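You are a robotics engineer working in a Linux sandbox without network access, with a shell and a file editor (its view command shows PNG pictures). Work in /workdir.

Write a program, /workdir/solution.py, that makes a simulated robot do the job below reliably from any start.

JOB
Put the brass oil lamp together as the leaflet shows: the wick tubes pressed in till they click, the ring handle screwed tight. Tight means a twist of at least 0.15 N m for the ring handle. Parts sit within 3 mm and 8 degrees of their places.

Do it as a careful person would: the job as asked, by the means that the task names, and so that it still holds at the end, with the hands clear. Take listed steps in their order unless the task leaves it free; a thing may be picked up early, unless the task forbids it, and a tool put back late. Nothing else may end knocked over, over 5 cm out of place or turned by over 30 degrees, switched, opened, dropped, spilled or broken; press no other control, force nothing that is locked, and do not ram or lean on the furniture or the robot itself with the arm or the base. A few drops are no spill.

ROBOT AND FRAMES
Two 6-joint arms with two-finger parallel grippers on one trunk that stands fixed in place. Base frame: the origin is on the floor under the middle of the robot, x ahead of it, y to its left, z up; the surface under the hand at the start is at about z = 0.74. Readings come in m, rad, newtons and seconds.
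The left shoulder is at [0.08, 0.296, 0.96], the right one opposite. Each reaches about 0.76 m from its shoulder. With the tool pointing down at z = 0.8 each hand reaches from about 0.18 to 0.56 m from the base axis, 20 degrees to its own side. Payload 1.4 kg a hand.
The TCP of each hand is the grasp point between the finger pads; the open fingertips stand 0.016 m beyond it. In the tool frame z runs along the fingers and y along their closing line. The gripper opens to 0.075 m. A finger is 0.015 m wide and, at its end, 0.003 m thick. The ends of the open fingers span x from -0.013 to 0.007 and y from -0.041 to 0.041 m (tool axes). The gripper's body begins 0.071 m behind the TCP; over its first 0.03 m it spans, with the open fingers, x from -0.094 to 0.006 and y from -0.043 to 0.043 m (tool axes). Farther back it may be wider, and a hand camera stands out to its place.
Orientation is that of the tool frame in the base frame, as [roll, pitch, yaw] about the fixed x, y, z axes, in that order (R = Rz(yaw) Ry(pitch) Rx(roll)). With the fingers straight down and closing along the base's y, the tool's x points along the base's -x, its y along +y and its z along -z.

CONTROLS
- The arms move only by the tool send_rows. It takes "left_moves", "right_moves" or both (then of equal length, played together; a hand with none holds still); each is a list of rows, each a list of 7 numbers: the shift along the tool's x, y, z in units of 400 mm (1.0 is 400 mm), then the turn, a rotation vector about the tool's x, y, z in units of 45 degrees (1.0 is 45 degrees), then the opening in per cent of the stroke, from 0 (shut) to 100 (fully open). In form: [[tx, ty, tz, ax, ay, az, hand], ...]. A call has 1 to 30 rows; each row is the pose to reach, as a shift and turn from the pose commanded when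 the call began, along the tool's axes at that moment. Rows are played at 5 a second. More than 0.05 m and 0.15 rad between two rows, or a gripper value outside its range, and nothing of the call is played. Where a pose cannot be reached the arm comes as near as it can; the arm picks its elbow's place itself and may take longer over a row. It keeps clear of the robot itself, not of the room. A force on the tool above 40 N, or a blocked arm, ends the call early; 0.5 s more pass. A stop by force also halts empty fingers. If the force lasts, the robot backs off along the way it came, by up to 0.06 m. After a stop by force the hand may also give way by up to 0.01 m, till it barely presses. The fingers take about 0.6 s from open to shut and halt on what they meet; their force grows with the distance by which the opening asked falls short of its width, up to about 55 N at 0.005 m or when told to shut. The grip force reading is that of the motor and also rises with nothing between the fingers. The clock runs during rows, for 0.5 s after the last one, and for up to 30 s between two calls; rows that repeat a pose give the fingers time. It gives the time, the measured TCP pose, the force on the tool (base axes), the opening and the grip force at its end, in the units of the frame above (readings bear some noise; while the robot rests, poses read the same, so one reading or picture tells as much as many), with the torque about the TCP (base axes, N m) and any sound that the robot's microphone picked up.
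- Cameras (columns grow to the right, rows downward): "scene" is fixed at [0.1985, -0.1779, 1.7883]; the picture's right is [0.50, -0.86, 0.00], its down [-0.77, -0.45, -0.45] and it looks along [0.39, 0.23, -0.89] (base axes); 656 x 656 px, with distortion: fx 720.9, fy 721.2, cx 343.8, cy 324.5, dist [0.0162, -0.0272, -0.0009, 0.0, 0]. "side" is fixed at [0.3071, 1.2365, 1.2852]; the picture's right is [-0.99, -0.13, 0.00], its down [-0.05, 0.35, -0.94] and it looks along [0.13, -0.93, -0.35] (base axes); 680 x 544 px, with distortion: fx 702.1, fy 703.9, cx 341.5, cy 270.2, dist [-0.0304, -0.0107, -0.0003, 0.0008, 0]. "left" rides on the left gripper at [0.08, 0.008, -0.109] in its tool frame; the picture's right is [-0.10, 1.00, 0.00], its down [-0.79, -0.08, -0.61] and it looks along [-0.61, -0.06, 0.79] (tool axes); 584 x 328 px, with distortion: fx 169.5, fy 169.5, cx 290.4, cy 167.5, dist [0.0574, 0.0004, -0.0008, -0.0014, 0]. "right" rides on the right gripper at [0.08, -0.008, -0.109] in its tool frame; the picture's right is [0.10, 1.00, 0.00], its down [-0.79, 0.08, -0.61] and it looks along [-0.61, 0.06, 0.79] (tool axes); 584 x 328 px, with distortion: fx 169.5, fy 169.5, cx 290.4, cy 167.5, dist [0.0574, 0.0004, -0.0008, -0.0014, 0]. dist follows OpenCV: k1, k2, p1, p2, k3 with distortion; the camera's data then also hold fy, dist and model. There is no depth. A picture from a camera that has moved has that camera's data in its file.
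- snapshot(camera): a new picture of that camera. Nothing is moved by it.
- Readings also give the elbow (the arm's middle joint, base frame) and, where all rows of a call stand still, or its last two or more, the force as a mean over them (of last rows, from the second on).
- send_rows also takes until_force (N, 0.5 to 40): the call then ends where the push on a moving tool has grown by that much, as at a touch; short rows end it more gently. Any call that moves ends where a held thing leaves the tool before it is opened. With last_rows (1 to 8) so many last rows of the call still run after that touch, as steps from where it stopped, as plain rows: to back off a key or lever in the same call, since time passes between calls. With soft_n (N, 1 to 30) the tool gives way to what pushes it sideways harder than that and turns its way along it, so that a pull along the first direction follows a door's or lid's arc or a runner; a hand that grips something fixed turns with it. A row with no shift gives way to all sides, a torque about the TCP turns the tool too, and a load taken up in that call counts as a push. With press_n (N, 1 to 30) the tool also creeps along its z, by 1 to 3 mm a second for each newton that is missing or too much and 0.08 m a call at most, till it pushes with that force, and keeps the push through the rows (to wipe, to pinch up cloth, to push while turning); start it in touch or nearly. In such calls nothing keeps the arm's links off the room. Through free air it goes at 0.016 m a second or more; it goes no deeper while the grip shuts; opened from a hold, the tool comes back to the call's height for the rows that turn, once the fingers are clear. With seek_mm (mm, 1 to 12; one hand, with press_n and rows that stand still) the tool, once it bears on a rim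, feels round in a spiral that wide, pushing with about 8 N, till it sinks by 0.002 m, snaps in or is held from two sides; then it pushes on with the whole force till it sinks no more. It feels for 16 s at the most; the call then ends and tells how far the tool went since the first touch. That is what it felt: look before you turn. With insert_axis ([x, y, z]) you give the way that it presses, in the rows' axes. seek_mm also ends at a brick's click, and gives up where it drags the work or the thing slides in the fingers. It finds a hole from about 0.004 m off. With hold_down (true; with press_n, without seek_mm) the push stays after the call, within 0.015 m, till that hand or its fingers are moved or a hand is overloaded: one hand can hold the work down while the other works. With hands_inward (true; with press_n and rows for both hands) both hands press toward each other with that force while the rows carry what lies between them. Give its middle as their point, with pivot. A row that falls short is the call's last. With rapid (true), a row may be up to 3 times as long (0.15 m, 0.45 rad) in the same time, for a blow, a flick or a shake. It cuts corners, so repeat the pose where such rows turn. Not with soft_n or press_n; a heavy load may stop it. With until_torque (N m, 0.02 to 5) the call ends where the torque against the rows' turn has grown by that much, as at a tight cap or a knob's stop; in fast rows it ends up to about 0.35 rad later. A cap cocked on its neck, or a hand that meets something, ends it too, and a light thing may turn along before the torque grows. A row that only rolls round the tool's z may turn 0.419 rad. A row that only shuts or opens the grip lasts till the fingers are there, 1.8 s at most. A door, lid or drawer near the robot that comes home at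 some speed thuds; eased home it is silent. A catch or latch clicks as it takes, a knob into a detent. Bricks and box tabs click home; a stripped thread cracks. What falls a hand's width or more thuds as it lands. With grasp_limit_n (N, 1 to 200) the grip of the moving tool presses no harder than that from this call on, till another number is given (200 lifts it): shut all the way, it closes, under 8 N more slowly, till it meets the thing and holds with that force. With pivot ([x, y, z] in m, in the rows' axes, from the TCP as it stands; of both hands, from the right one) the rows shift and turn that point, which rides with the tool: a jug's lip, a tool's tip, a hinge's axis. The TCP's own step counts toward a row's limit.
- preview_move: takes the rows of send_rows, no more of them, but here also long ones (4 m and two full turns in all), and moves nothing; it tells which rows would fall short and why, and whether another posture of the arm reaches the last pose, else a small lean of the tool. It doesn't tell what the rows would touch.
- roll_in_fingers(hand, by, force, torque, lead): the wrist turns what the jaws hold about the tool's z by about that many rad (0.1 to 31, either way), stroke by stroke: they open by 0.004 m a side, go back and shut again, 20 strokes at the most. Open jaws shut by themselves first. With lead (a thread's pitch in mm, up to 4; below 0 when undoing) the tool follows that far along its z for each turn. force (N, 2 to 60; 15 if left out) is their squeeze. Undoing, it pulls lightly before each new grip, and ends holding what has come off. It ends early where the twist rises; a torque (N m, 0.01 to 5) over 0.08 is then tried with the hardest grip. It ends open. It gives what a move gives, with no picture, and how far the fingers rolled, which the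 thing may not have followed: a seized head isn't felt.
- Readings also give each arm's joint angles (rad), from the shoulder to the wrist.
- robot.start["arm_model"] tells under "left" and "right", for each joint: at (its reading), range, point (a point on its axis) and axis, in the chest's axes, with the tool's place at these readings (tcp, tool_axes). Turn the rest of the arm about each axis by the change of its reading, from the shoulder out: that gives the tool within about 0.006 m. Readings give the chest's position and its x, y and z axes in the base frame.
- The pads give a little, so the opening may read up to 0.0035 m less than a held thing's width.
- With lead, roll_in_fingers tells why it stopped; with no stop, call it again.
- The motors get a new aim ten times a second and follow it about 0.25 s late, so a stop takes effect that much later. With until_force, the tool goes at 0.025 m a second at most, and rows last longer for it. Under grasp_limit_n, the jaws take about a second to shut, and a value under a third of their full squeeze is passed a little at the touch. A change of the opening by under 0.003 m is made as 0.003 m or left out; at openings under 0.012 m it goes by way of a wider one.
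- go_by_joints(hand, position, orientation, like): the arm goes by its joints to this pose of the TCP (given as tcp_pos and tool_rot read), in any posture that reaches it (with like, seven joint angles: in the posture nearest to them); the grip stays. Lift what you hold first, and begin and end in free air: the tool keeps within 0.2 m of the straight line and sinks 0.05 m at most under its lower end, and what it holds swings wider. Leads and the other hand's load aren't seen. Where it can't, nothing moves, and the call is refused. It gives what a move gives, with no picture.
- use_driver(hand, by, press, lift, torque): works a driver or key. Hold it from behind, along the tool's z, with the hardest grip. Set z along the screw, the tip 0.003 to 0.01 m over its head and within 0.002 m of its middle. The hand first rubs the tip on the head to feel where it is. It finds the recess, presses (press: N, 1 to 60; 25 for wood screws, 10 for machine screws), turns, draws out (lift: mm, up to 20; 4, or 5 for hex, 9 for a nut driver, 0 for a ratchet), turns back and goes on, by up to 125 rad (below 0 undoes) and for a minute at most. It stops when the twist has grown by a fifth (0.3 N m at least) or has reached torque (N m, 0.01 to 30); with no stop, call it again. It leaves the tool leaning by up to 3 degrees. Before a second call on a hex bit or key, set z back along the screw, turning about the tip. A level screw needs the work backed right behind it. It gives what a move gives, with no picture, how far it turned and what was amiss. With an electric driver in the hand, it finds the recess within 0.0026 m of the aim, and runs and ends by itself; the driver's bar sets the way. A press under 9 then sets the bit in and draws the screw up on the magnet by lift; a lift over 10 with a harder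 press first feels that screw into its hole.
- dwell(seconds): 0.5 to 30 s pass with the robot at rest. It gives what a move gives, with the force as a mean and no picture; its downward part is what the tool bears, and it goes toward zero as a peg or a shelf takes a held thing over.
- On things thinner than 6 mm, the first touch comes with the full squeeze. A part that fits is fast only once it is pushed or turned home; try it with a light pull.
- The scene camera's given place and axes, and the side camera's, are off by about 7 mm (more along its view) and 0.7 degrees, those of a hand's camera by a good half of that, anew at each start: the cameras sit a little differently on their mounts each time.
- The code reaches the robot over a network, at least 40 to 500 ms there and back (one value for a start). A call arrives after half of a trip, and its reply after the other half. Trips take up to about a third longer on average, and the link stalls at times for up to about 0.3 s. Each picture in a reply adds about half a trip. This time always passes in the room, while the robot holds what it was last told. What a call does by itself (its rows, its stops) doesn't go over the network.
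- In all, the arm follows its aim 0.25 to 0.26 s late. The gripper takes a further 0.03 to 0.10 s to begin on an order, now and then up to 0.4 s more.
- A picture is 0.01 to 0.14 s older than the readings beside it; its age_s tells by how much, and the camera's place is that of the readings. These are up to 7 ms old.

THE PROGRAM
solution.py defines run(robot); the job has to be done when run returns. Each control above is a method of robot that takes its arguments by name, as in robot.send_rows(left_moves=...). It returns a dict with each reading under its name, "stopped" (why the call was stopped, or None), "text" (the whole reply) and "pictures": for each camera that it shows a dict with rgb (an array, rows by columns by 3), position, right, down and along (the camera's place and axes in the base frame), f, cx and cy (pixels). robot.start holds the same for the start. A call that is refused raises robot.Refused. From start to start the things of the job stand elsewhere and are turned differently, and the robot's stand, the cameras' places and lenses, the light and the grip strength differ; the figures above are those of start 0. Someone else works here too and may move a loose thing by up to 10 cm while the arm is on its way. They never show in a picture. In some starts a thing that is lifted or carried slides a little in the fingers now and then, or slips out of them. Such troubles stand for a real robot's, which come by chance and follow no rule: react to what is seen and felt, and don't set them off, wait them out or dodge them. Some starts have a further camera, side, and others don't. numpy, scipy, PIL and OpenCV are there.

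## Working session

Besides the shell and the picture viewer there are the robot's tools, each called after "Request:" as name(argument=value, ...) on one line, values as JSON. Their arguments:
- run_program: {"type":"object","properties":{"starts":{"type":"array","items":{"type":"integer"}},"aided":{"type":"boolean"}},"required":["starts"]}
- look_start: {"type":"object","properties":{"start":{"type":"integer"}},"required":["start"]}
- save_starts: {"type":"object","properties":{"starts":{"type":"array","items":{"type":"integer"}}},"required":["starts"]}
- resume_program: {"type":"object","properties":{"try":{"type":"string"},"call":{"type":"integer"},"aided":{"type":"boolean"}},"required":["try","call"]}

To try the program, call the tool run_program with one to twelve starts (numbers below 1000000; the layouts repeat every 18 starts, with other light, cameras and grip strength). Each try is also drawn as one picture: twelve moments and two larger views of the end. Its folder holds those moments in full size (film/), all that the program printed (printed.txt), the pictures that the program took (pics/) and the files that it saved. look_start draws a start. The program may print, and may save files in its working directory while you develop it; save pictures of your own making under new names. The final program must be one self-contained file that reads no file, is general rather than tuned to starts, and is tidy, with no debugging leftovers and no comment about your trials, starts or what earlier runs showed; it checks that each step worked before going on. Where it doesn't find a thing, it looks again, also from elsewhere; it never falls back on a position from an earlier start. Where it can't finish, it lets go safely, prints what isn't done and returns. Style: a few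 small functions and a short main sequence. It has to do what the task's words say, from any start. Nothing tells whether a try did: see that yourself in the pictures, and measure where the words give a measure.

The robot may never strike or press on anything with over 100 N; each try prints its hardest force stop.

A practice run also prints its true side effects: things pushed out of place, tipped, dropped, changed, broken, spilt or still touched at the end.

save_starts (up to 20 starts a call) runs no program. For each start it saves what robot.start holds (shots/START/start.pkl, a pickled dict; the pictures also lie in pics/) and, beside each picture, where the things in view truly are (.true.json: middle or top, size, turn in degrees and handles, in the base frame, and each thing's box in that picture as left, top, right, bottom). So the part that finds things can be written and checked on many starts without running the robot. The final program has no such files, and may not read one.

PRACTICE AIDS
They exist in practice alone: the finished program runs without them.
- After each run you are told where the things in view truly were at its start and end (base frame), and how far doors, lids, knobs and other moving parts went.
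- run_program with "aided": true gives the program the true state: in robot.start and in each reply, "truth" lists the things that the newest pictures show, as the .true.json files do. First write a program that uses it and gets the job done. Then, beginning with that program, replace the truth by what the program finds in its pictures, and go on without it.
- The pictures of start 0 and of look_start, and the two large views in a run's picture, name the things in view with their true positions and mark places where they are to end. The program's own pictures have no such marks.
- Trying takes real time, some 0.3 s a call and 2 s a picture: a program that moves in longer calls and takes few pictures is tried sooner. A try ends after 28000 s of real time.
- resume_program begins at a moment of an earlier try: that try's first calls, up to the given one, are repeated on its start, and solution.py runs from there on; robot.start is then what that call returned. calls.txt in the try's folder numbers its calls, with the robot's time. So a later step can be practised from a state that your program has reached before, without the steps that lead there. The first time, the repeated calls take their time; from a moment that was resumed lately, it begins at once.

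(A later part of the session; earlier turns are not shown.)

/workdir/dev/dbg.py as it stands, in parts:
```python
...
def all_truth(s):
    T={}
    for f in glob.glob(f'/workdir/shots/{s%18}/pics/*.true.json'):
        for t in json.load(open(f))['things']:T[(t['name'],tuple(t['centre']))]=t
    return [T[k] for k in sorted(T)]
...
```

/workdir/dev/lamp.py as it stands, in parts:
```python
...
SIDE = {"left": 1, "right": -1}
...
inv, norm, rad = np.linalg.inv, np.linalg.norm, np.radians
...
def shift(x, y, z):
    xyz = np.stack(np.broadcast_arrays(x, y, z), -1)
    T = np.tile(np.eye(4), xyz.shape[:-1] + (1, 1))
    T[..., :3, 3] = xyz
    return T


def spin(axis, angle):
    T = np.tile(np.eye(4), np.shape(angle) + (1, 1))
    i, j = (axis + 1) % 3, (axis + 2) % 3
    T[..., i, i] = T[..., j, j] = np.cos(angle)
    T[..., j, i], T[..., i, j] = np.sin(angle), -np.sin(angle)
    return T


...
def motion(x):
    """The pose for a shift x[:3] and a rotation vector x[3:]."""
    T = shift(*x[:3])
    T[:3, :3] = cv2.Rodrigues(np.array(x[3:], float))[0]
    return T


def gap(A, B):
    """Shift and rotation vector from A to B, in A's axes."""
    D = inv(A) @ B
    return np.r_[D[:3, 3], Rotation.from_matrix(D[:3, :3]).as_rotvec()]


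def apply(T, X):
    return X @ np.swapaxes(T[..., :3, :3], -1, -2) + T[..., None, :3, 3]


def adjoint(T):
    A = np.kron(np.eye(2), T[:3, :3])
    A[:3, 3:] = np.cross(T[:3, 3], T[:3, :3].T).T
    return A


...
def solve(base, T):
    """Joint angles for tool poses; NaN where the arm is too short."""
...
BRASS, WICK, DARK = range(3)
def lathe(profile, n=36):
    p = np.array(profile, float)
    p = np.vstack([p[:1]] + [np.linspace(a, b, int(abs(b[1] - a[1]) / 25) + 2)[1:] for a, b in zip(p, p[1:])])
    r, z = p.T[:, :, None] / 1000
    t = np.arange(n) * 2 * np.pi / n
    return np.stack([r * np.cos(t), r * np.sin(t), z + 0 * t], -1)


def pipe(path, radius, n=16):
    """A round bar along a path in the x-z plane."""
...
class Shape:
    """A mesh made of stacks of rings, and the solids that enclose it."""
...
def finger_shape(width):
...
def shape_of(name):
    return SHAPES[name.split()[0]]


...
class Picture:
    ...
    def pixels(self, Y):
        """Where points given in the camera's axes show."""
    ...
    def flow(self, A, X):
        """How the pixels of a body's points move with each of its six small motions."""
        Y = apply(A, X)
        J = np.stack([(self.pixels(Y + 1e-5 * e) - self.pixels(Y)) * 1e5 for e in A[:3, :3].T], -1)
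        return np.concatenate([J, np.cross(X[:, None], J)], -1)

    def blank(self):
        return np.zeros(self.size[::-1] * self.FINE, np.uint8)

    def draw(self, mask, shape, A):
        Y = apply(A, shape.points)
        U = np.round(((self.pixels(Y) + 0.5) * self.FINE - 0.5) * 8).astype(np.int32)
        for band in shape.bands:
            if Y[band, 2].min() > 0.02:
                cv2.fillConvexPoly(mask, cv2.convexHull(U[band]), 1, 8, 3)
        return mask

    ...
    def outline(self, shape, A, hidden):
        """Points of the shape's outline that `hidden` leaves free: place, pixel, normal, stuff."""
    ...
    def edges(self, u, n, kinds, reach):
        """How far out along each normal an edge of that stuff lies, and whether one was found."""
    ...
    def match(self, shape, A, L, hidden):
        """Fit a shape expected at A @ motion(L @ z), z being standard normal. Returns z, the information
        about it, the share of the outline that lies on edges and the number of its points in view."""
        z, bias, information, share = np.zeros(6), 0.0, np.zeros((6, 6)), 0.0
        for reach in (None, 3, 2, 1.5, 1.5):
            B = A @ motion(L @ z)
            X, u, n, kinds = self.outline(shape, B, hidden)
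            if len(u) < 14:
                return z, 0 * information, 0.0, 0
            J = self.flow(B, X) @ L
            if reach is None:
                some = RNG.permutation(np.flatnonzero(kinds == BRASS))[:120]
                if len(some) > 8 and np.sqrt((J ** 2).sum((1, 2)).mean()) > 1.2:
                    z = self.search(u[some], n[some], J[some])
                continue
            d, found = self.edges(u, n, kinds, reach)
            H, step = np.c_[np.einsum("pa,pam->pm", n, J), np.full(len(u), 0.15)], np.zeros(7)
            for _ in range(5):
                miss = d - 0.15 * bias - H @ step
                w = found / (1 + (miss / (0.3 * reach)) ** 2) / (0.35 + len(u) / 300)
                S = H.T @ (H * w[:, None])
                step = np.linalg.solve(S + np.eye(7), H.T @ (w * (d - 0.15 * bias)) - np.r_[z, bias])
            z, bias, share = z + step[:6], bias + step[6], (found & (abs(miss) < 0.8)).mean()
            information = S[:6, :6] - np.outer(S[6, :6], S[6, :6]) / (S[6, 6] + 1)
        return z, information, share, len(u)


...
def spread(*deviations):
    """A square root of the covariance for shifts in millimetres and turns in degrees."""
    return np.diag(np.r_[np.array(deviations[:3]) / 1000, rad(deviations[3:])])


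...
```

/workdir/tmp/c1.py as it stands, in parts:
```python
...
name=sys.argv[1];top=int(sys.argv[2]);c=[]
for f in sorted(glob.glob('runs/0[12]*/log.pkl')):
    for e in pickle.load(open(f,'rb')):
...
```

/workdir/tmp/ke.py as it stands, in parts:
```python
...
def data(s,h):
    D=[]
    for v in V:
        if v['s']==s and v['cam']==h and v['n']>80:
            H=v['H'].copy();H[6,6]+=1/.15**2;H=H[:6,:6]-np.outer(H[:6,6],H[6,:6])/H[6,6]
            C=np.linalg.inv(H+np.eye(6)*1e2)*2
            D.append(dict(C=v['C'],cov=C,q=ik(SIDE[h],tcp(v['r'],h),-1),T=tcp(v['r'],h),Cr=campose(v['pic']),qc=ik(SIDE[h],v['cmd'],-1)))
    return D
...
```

```bash
cd /workdir
cat > tmp/ba2.py <<'EOF'
import sys;sys.path.insert(0,'dev')
from dbg import *
PAR=dict(
 font=[14,0,15,4,23.3,10.2,30.3,18.7,33.8,27.3,33.1,35.3,30.1,39.5,25,43.4,22.8,45,22.8, 60.2,46,5,25,24,9.5,19,9.5, 28,25.5,23.5,24,25,26,5],
 stem=[15.3,15.3,7.3,10.7,11.2,10.6,16,15,30.8,15.1,37.4,13.5,44.1,10.3,54.1,12.7,59.8,15,62,15.2],
 tube=[4.6,4.6,10.7,8.8,8.8,23.2,3.2,28.2,3.2,3.2,37,2],
 cover=[25,24.2,9.7,23.6,11.2,19.7,15.2,11.4,18.5,9,21.1,9],
 ring=[11,10.5,15.3,6,18,21.3,4.3,21.3])
def build(k,p):
    p=list(p);pr=lambda a:list(zip(a[::2],a[1::2]))
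    if k=='font':
        g=[lathe([(0,0),(p[0],0)]+pr(p[2:18])+[(p[18],56),(0,56)])];s=p[19:]
        for t in(0,120,240):
            R=spin(2,rad(t));g+=[apply(R@shift(s[0]/1e3,0,s[1]/1e3),lathe([(0,-s[3]),(s[2],-s[4]),(s[5],-s[6]),(s[7],0),(0,0)],24)),apply(R,pipe(list(zip((26,32,38,44,50,56),s[8:14])),s[14]))]
        return g,None
    if k=='stem':return [lathe([(0,0),(p[0],0)]+pr(p[1:19])+[(p[19],70),(0,70)])],None
    if k=='tube':return [lathe([(0,0),(p[0],0),(p[1],p[2]),(p[3],p[2]),(p[4],p[5]),(p[6],p[7]),(0,p[7])],24),lathe([(0,28),(p[8],28),(p[9],p[10]),(p[11],38),(0,38)],16)],[BRASS,WICK]
    if k=='cover':return [lathe([(0,0),(p[0],0)]+pr(p[1:11])+[(p[11],25),(0,25)])],None
    if k=='ring':return [lathe([(0,0),(p[0],0),(p[1],p[2]),(p[3],p[4]),(0,p[4])],24),pipe([(p[5]*np.sin(t),66-p[6]-p[7]-p[7]*np.cos(t)) for t in np.linspace(0,2*np.pi,41)],p[6])],None
def views(k):
    out=[]
    for f in sorted(glob.glob('runs/0[12]*/log.pkl')):
        seen=[]
        for e in pickle.load(open(f,'rb')):
            if 'rel' not in e or e['cam']=='scene':continue
            for n,A in e['rel'].items():
                if n.split()[0]!=k:continue
                Y=apply(A,shape_of(n).middle[None])[0]
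                if Y[2]<.06 or norm(Y)>(.26 if k in('font','stem') else .2) or abs(Y[0]/Y[2])>1.5 or abs(Y[1]/Y[2])>.85 or any(norm(inv(A)[:3,3]-s)<.02 for s in seen):continue
                seen.append(inv(A)[:3,3]);p=Picture(e['data']);m=p.blank()
                for o,C in e['rel'].items():
                    if o!=n:p.draw(m,finger_shape(e['width'][o]) if o in SIDE else shape_of(o),C)
                L=adjoint(shift(*shape_of(n).middle))@spread(1.5,1.5,1.5,2,2,2)
                z,I,sh,c=p.match(shape_of(n),A,L,m)
                if c>50 and sh>.55:out.append(dict(p=p,m=m,A=A@motion(L@z),tag=f'{f[5:8]} {e["n"]}',A0=A))
    return out
import lamp
RES={}
for k in sys.argv[1:]:
    V=views(k);P=np.array(PAR[k],float);P0=P.copy();n=len(P);print(k,len(V))
    for it in range(14):
        g,st=build(k,P);S=Shape(g,stuff=st);D=[(np.vstack([a.reshape(-1,3) for a in build(k,P+1e-4*e)[0]])-S.points)*1e4 if sum(a.size for a in build(k,P+1e-4*e)[0])==S.points.size else S.points*0 for e in np.eye(n)]
        from scipy.spatial import cKDTree
        tree=cKDTree(S.points);H=np.zeros((n+6*len(V),)*2);b=np.zeros(len(H));sh=[]
        for i,v in enumerate(V):
            p,A=v['p'],v['A'];X,u,nn,kk=p.outline(S,A,v['m']);d,ok=p.edges(u,nn,kk,2 if it<4 else 1.5)
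            J=np.einsum('pa,pam->pm',nn,p.flow(A,X));dd,ii=tree.query(X,2);w2=1/(dd+1e-6);w2/=w2.sum(1)[:,None]
            Js=np.array([((x[ii]*w2[:,:,None]).sum(1)*J[:,:3]).sum(1) for x in D]).T
            w=ok/(1+(d/(.8 if it<4 else .45))**2)/.5**2;JJ=np.c_[Js,J];idx=np.r_[np.arange(n),n+6*i+np.arange(6)]
            H[np.ix_(idx,idx)]+=JJ.T@(JJ*w[:,None]);b[idx]+=JJ.T@(w*d);sh.append((ok&(abs(d)<.8)).mean())
            j=idx[n:];sg=np.r_[[.001]*3,[.02]*3];H[j,j]+=1/sg**2;b[j]+=gap(A,v['A0'])/sg**2
        j=np.arange(n);H[j,j]+=1/1.**2+1/.4**2;b[j]+=(P0-P)/1.**2
        x=np.linalg.solve(H,b);P+=x[:n]
        for i,v in enumerate(V):v['A']=v['A']@motion(x[n+6*i:n+6*i+6])
        if it in(0,13):print(it,np.round(np.percentile(sh,[10,50,90]),2))
    print(k,P.round(1).tolist());ims=[]
    for v in sorted(V,key=lambda v:norm(v['A'][:3,3]))[:12]:
        p,A=v['p'],v['A'];u=p.pixels(apply(A,S.middle[None]))[0];X,U,nn,kk=p.outline(S,A,v['m']);R=int(abs(U-u).max())+5;s=360/(2*R);d,ok=p.edges(U,nn,kk,1.5)
        im=cv2.resize(cv2.getRectSubPix((255*(p.data['rgb'][:,:,::-1]/255.)**.7).astype(np.uint8),(2*R,2*R),tuple(u)),(360,360),interpolation=cv2.INTER_CUBIC)
        for a,o in zip(U,ok&(abs(d)<.8)):cv2.circle(im,tuple(np.round((a-u+R)*s-.5).astype(int)),1,(0,255,0) if o else (0,0,255),-1)
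        cv2.putText(im,v['tag'],(5,20),0,.6,(0,255,255),2);ims.append(im)
    while len(ims)<12:ims.append(ims[0]*0)
    cv2.imwrite(f'tmp/b_{k}.png',np.vstack([np.hstack(ims[i:i+4]) for i in range(0,12,4)]))
EOF
python tmp/ba2.py tube ring cover & python tmp/ba2.py font stem; wait; python - <<'EOF'
import cv2,numpy as np
a=[cv2.imread(f'/workdir/tmp/b_{k}.png')[:720] for k in('tube','ring')];cv2.imwrite('/workdir/tmp/a.png',np.vstack(a))
EOF
```

```text
font 28
0 [0.59 0.73 0.87]
13 [0.74 0.87 0.94]
font [16.7, 0.0, 16.4, 2.6, 24.5, 10.8, 30.8, 18.9, 34.1, 27.5, 33.4, 34.5, 31.1, 38.7, 24.6, 42.4, 23.0, 45.2, 23.2, 60.5, 46.0, 3.9, 25.7, 25.9, 9.0, 19.5, 9.4, 28.8, 25.5, 22.8, 22.0, 23.2, 24.9, 5.2]
stem 33
0 [0.73 0.9  1.  ]
13 [0.84 0.96 1.  ]
stem [14.8, 14.9, 8.1, 10.9, 10.6, 10.4, 15.8, 14.8, 29.6, 15.3, 37.5, 13.4, 45.3, 10.3, 53.9, 10.9, 59.4, 14.7, 62.2, 15.1]
tube 28
0 [0.67 0.8  0.89]
13 [0.7 0.8 0.9]
tube [4.6, 5.1, 10.3, 8.8, 8.9, 22.8, 1.6, 28.3, 3.1, 3.3, 35.0, 2.0]
ring 19
0 [0.57 0.69 0.83]
13 [0.68 0.79 0.91]
ring [11.1, 10.8, 14.2, 6.9, 19.4, 21.2, 4.0, 21.1]
cover 10
0 [0.88 0.92 0.97]
13 [0.94 0.96 0.97]
cover [24.6, 24.6, 8.7, 22.7, 12.7, 19.4, 15.6, 11.5, 18.8, 8.7, 21.2, 8.9]
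```

View /workdir/tmp/a.png

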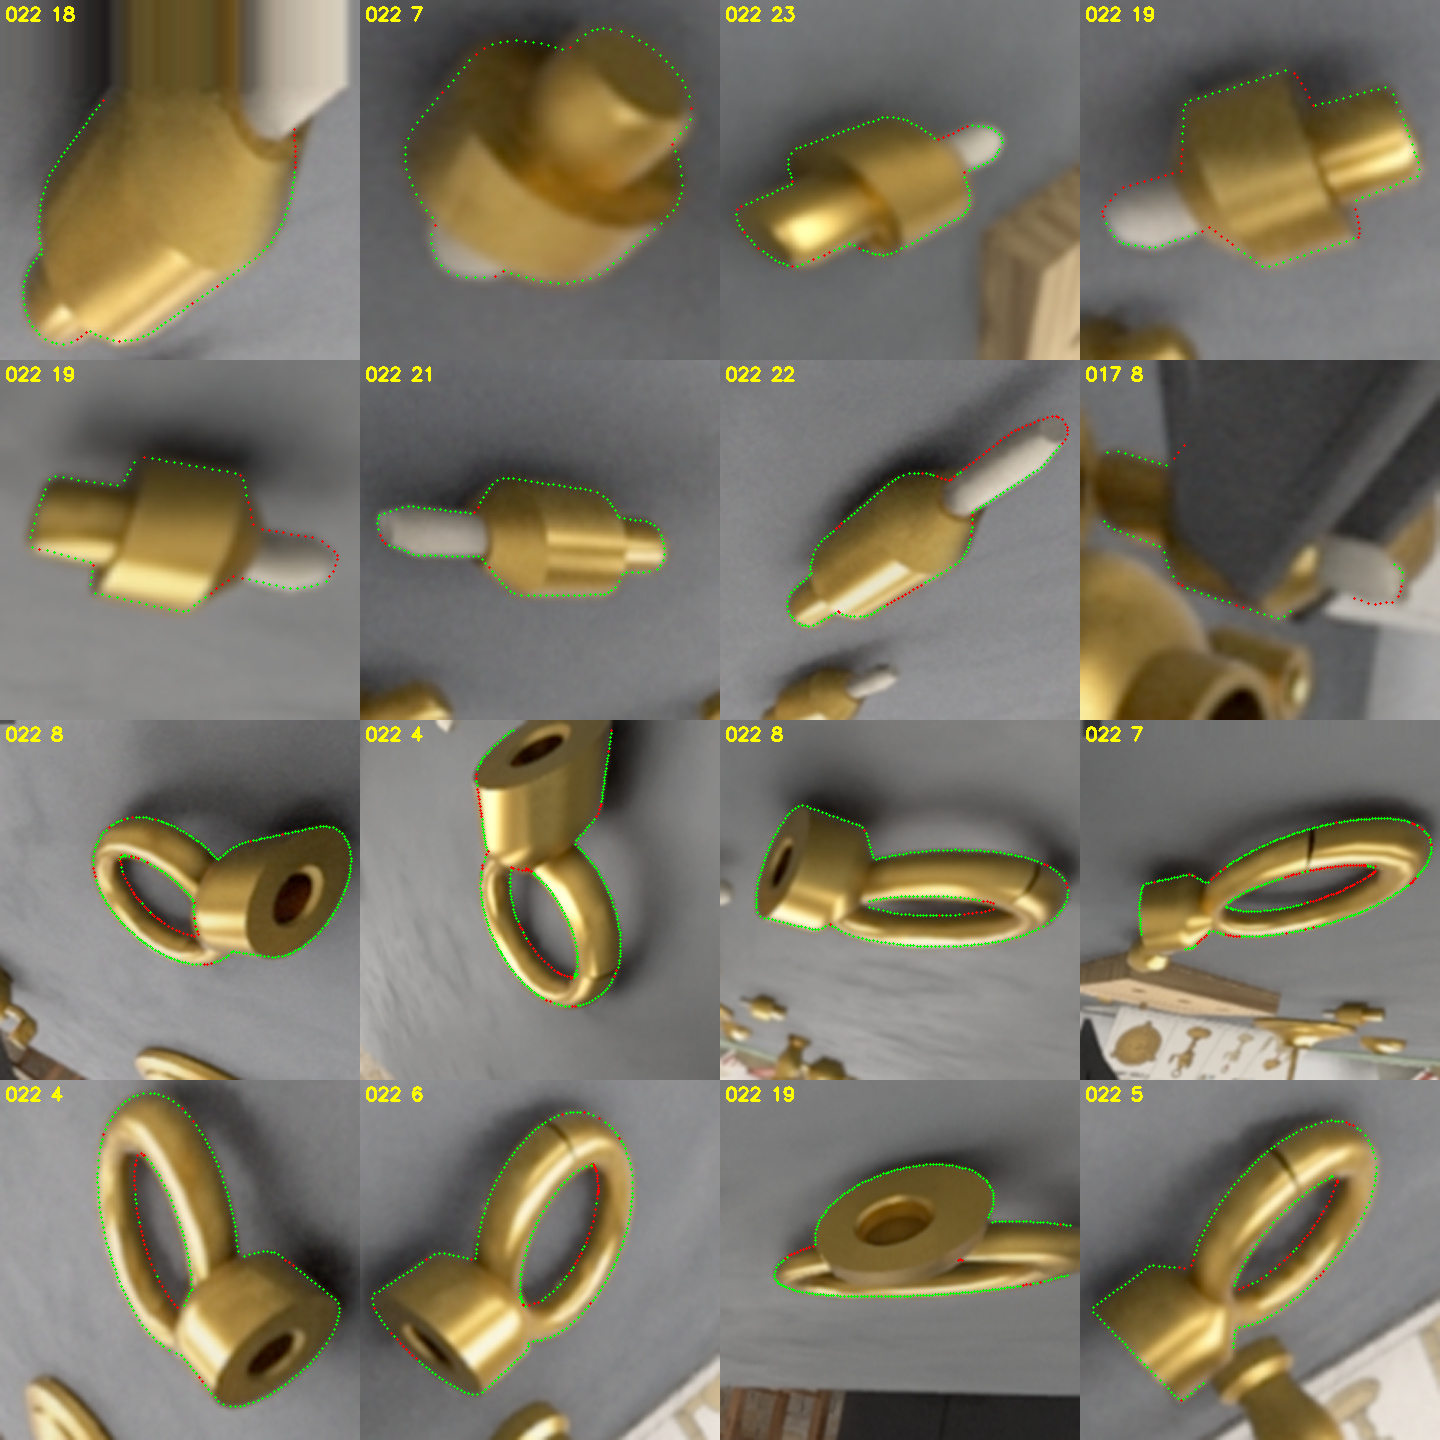

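```bash
cd /workdir && python - <<'EOF'
import re
s=open('tmp/ba2.py').read()
s=s.replace("tube=[4.6,4.6,10.7,8.8,8.8,23.2,3.2,28.2,3.2,3.2,37,2]","tube=[4.9,4.9,10.5,9,9,22,4.5,26.5,3.2,3.2,37,2]")
s=s.replace("d,ok=p.edges(u,nn,kk,2 if it<4 else 1.5)","d,ok=p.edges(u,nn,kk,2 if it<4 else 1.5);ok&=kk==0")
s=s.replace("sh.append((ok&(abs(d)<.8)).mean())","sh.append((ok&(abs(d)<.8))[kk==0].mean())")
s=s.replace("lathe([(0,28),(p[8],28)","lathe([(0,26),(p[8],26)")
s=s.replace("ring=[11,10.5,15.3,6,18,21.3,4.3,21.3]","ring=[11,11,14,6,19,22,3.8,22,40]").replace("66-p[6]-p[7]-p[7]*np.cos(t)","p[8]-p[7]*np.cos(t)")
open('tmp/ba2.py','w').write(s)
EOF
python tmp/ba2.py tube ring; python - <<'EOF'
import cv2,numpy as np
a=[cv2.imread(f'/workdir/tmp/b_{k}.png')[:n] for k,n in(('tube',360),('font',720),('stem',360))];cv2.imwrite('/workdir/tmp/a.png',np.vstack(a))
EOF
```

```text
tube 28
0 [0.66 0.82 0.87]
13 [0.82 0.92 0.97]
tube [4.6, 5.1, 10.3, 8.8, 8.9, 22.4, 4.3, 27.7, 3.0, 3.2, 37.0, 2.0]
ring 19
0 [0.47 0.56 0.74]
13 [0.68 0.8  0.86]
ring [11.0, 10.8, 14.0, 6.0, 20.4, 21.2, 4.0, 20.9, 40.5]
```

View /workdir/tmp/a.png

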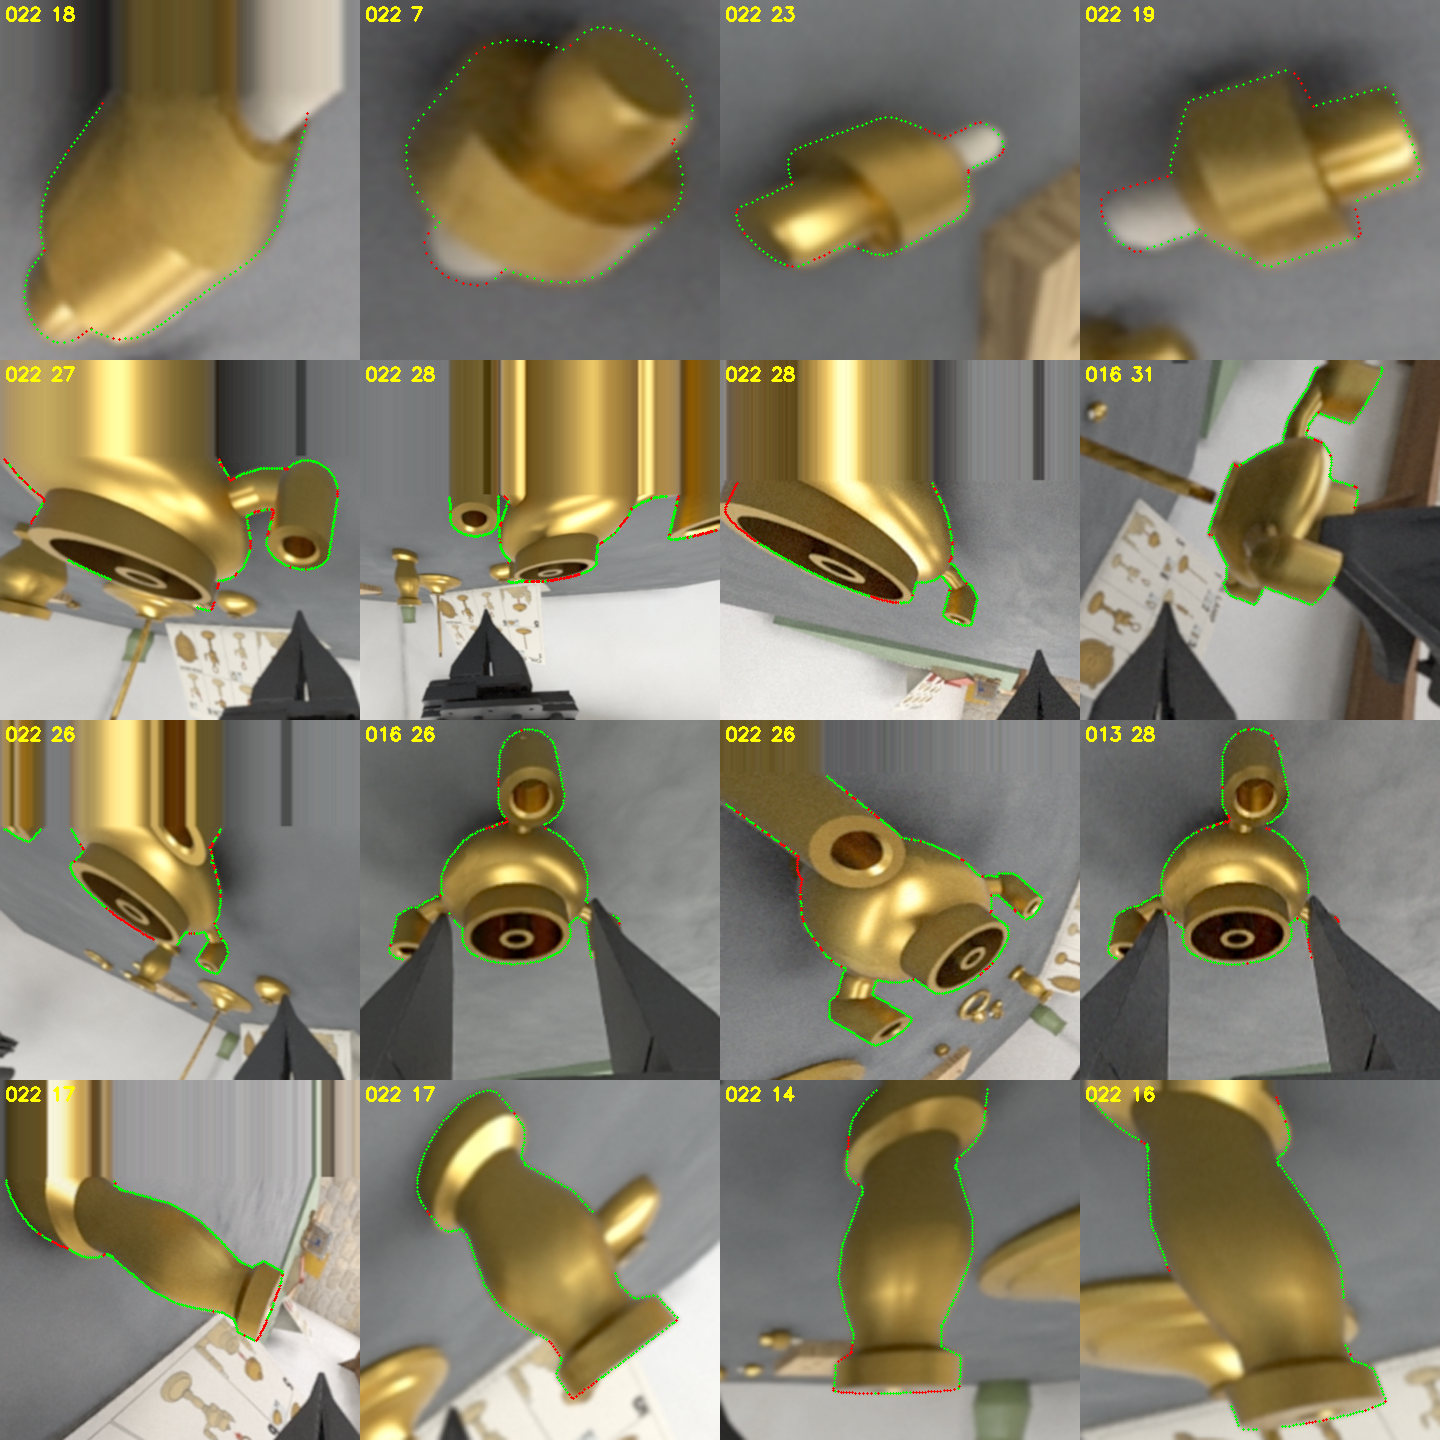

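```bash
cd /workdir && cat > tmp/l1.py <<'EOF'
import sys;sys.path.insert(0,'dev')
from dbg import *
ims=[]
for s,cam in((15,'scene'),(15,'side'),(13,'side'),(6,'side'),(24,'scene'),(33,'side')):
    st=pickle.load(open(f'shots/{s}/start.pkl','rb'));t=[t for t in all_truth(s) if t['name']=='leaflet'][0]
    if cam not in st['pictures']:cam='scene'
    p=Picture(st['pictures'][cam]);T=shift(*t['centre'][:2],.74)@spin(2,rad(t['yaw']));im=np.ascontiguousarray(p.data['rgb'][:,:,::-1])
    P=lambda *x:tuple(np.round(p.pixels(apply(inv(p.pose)@T,np.array([x])))[0]).astype(int))
    for x in(-.21,.21):
        for y in(-.0965,0,.0965):cv2.circle(im,P(x,y,0),2,(0,0,255),-1)
        for y in(0,.025,.05,.075):cv2.circle(im,P(x,y,.265),2,(255,0,0),-1)
    u=np.array(P(0,0,.13));ims.append(cv2.resize(cv2.getRectSubPix(im,(400,400),tuple(u.astype(float))),(560,560),interpolation=cv2.INTER_CUBIC))
cv2.imwrite('tmp/a.png',np.vstack([np.hstack(ims[:3]),np.hstack(ims[3:])]))
EOF
python tmp/l1.py
```

```text
(no output)
```

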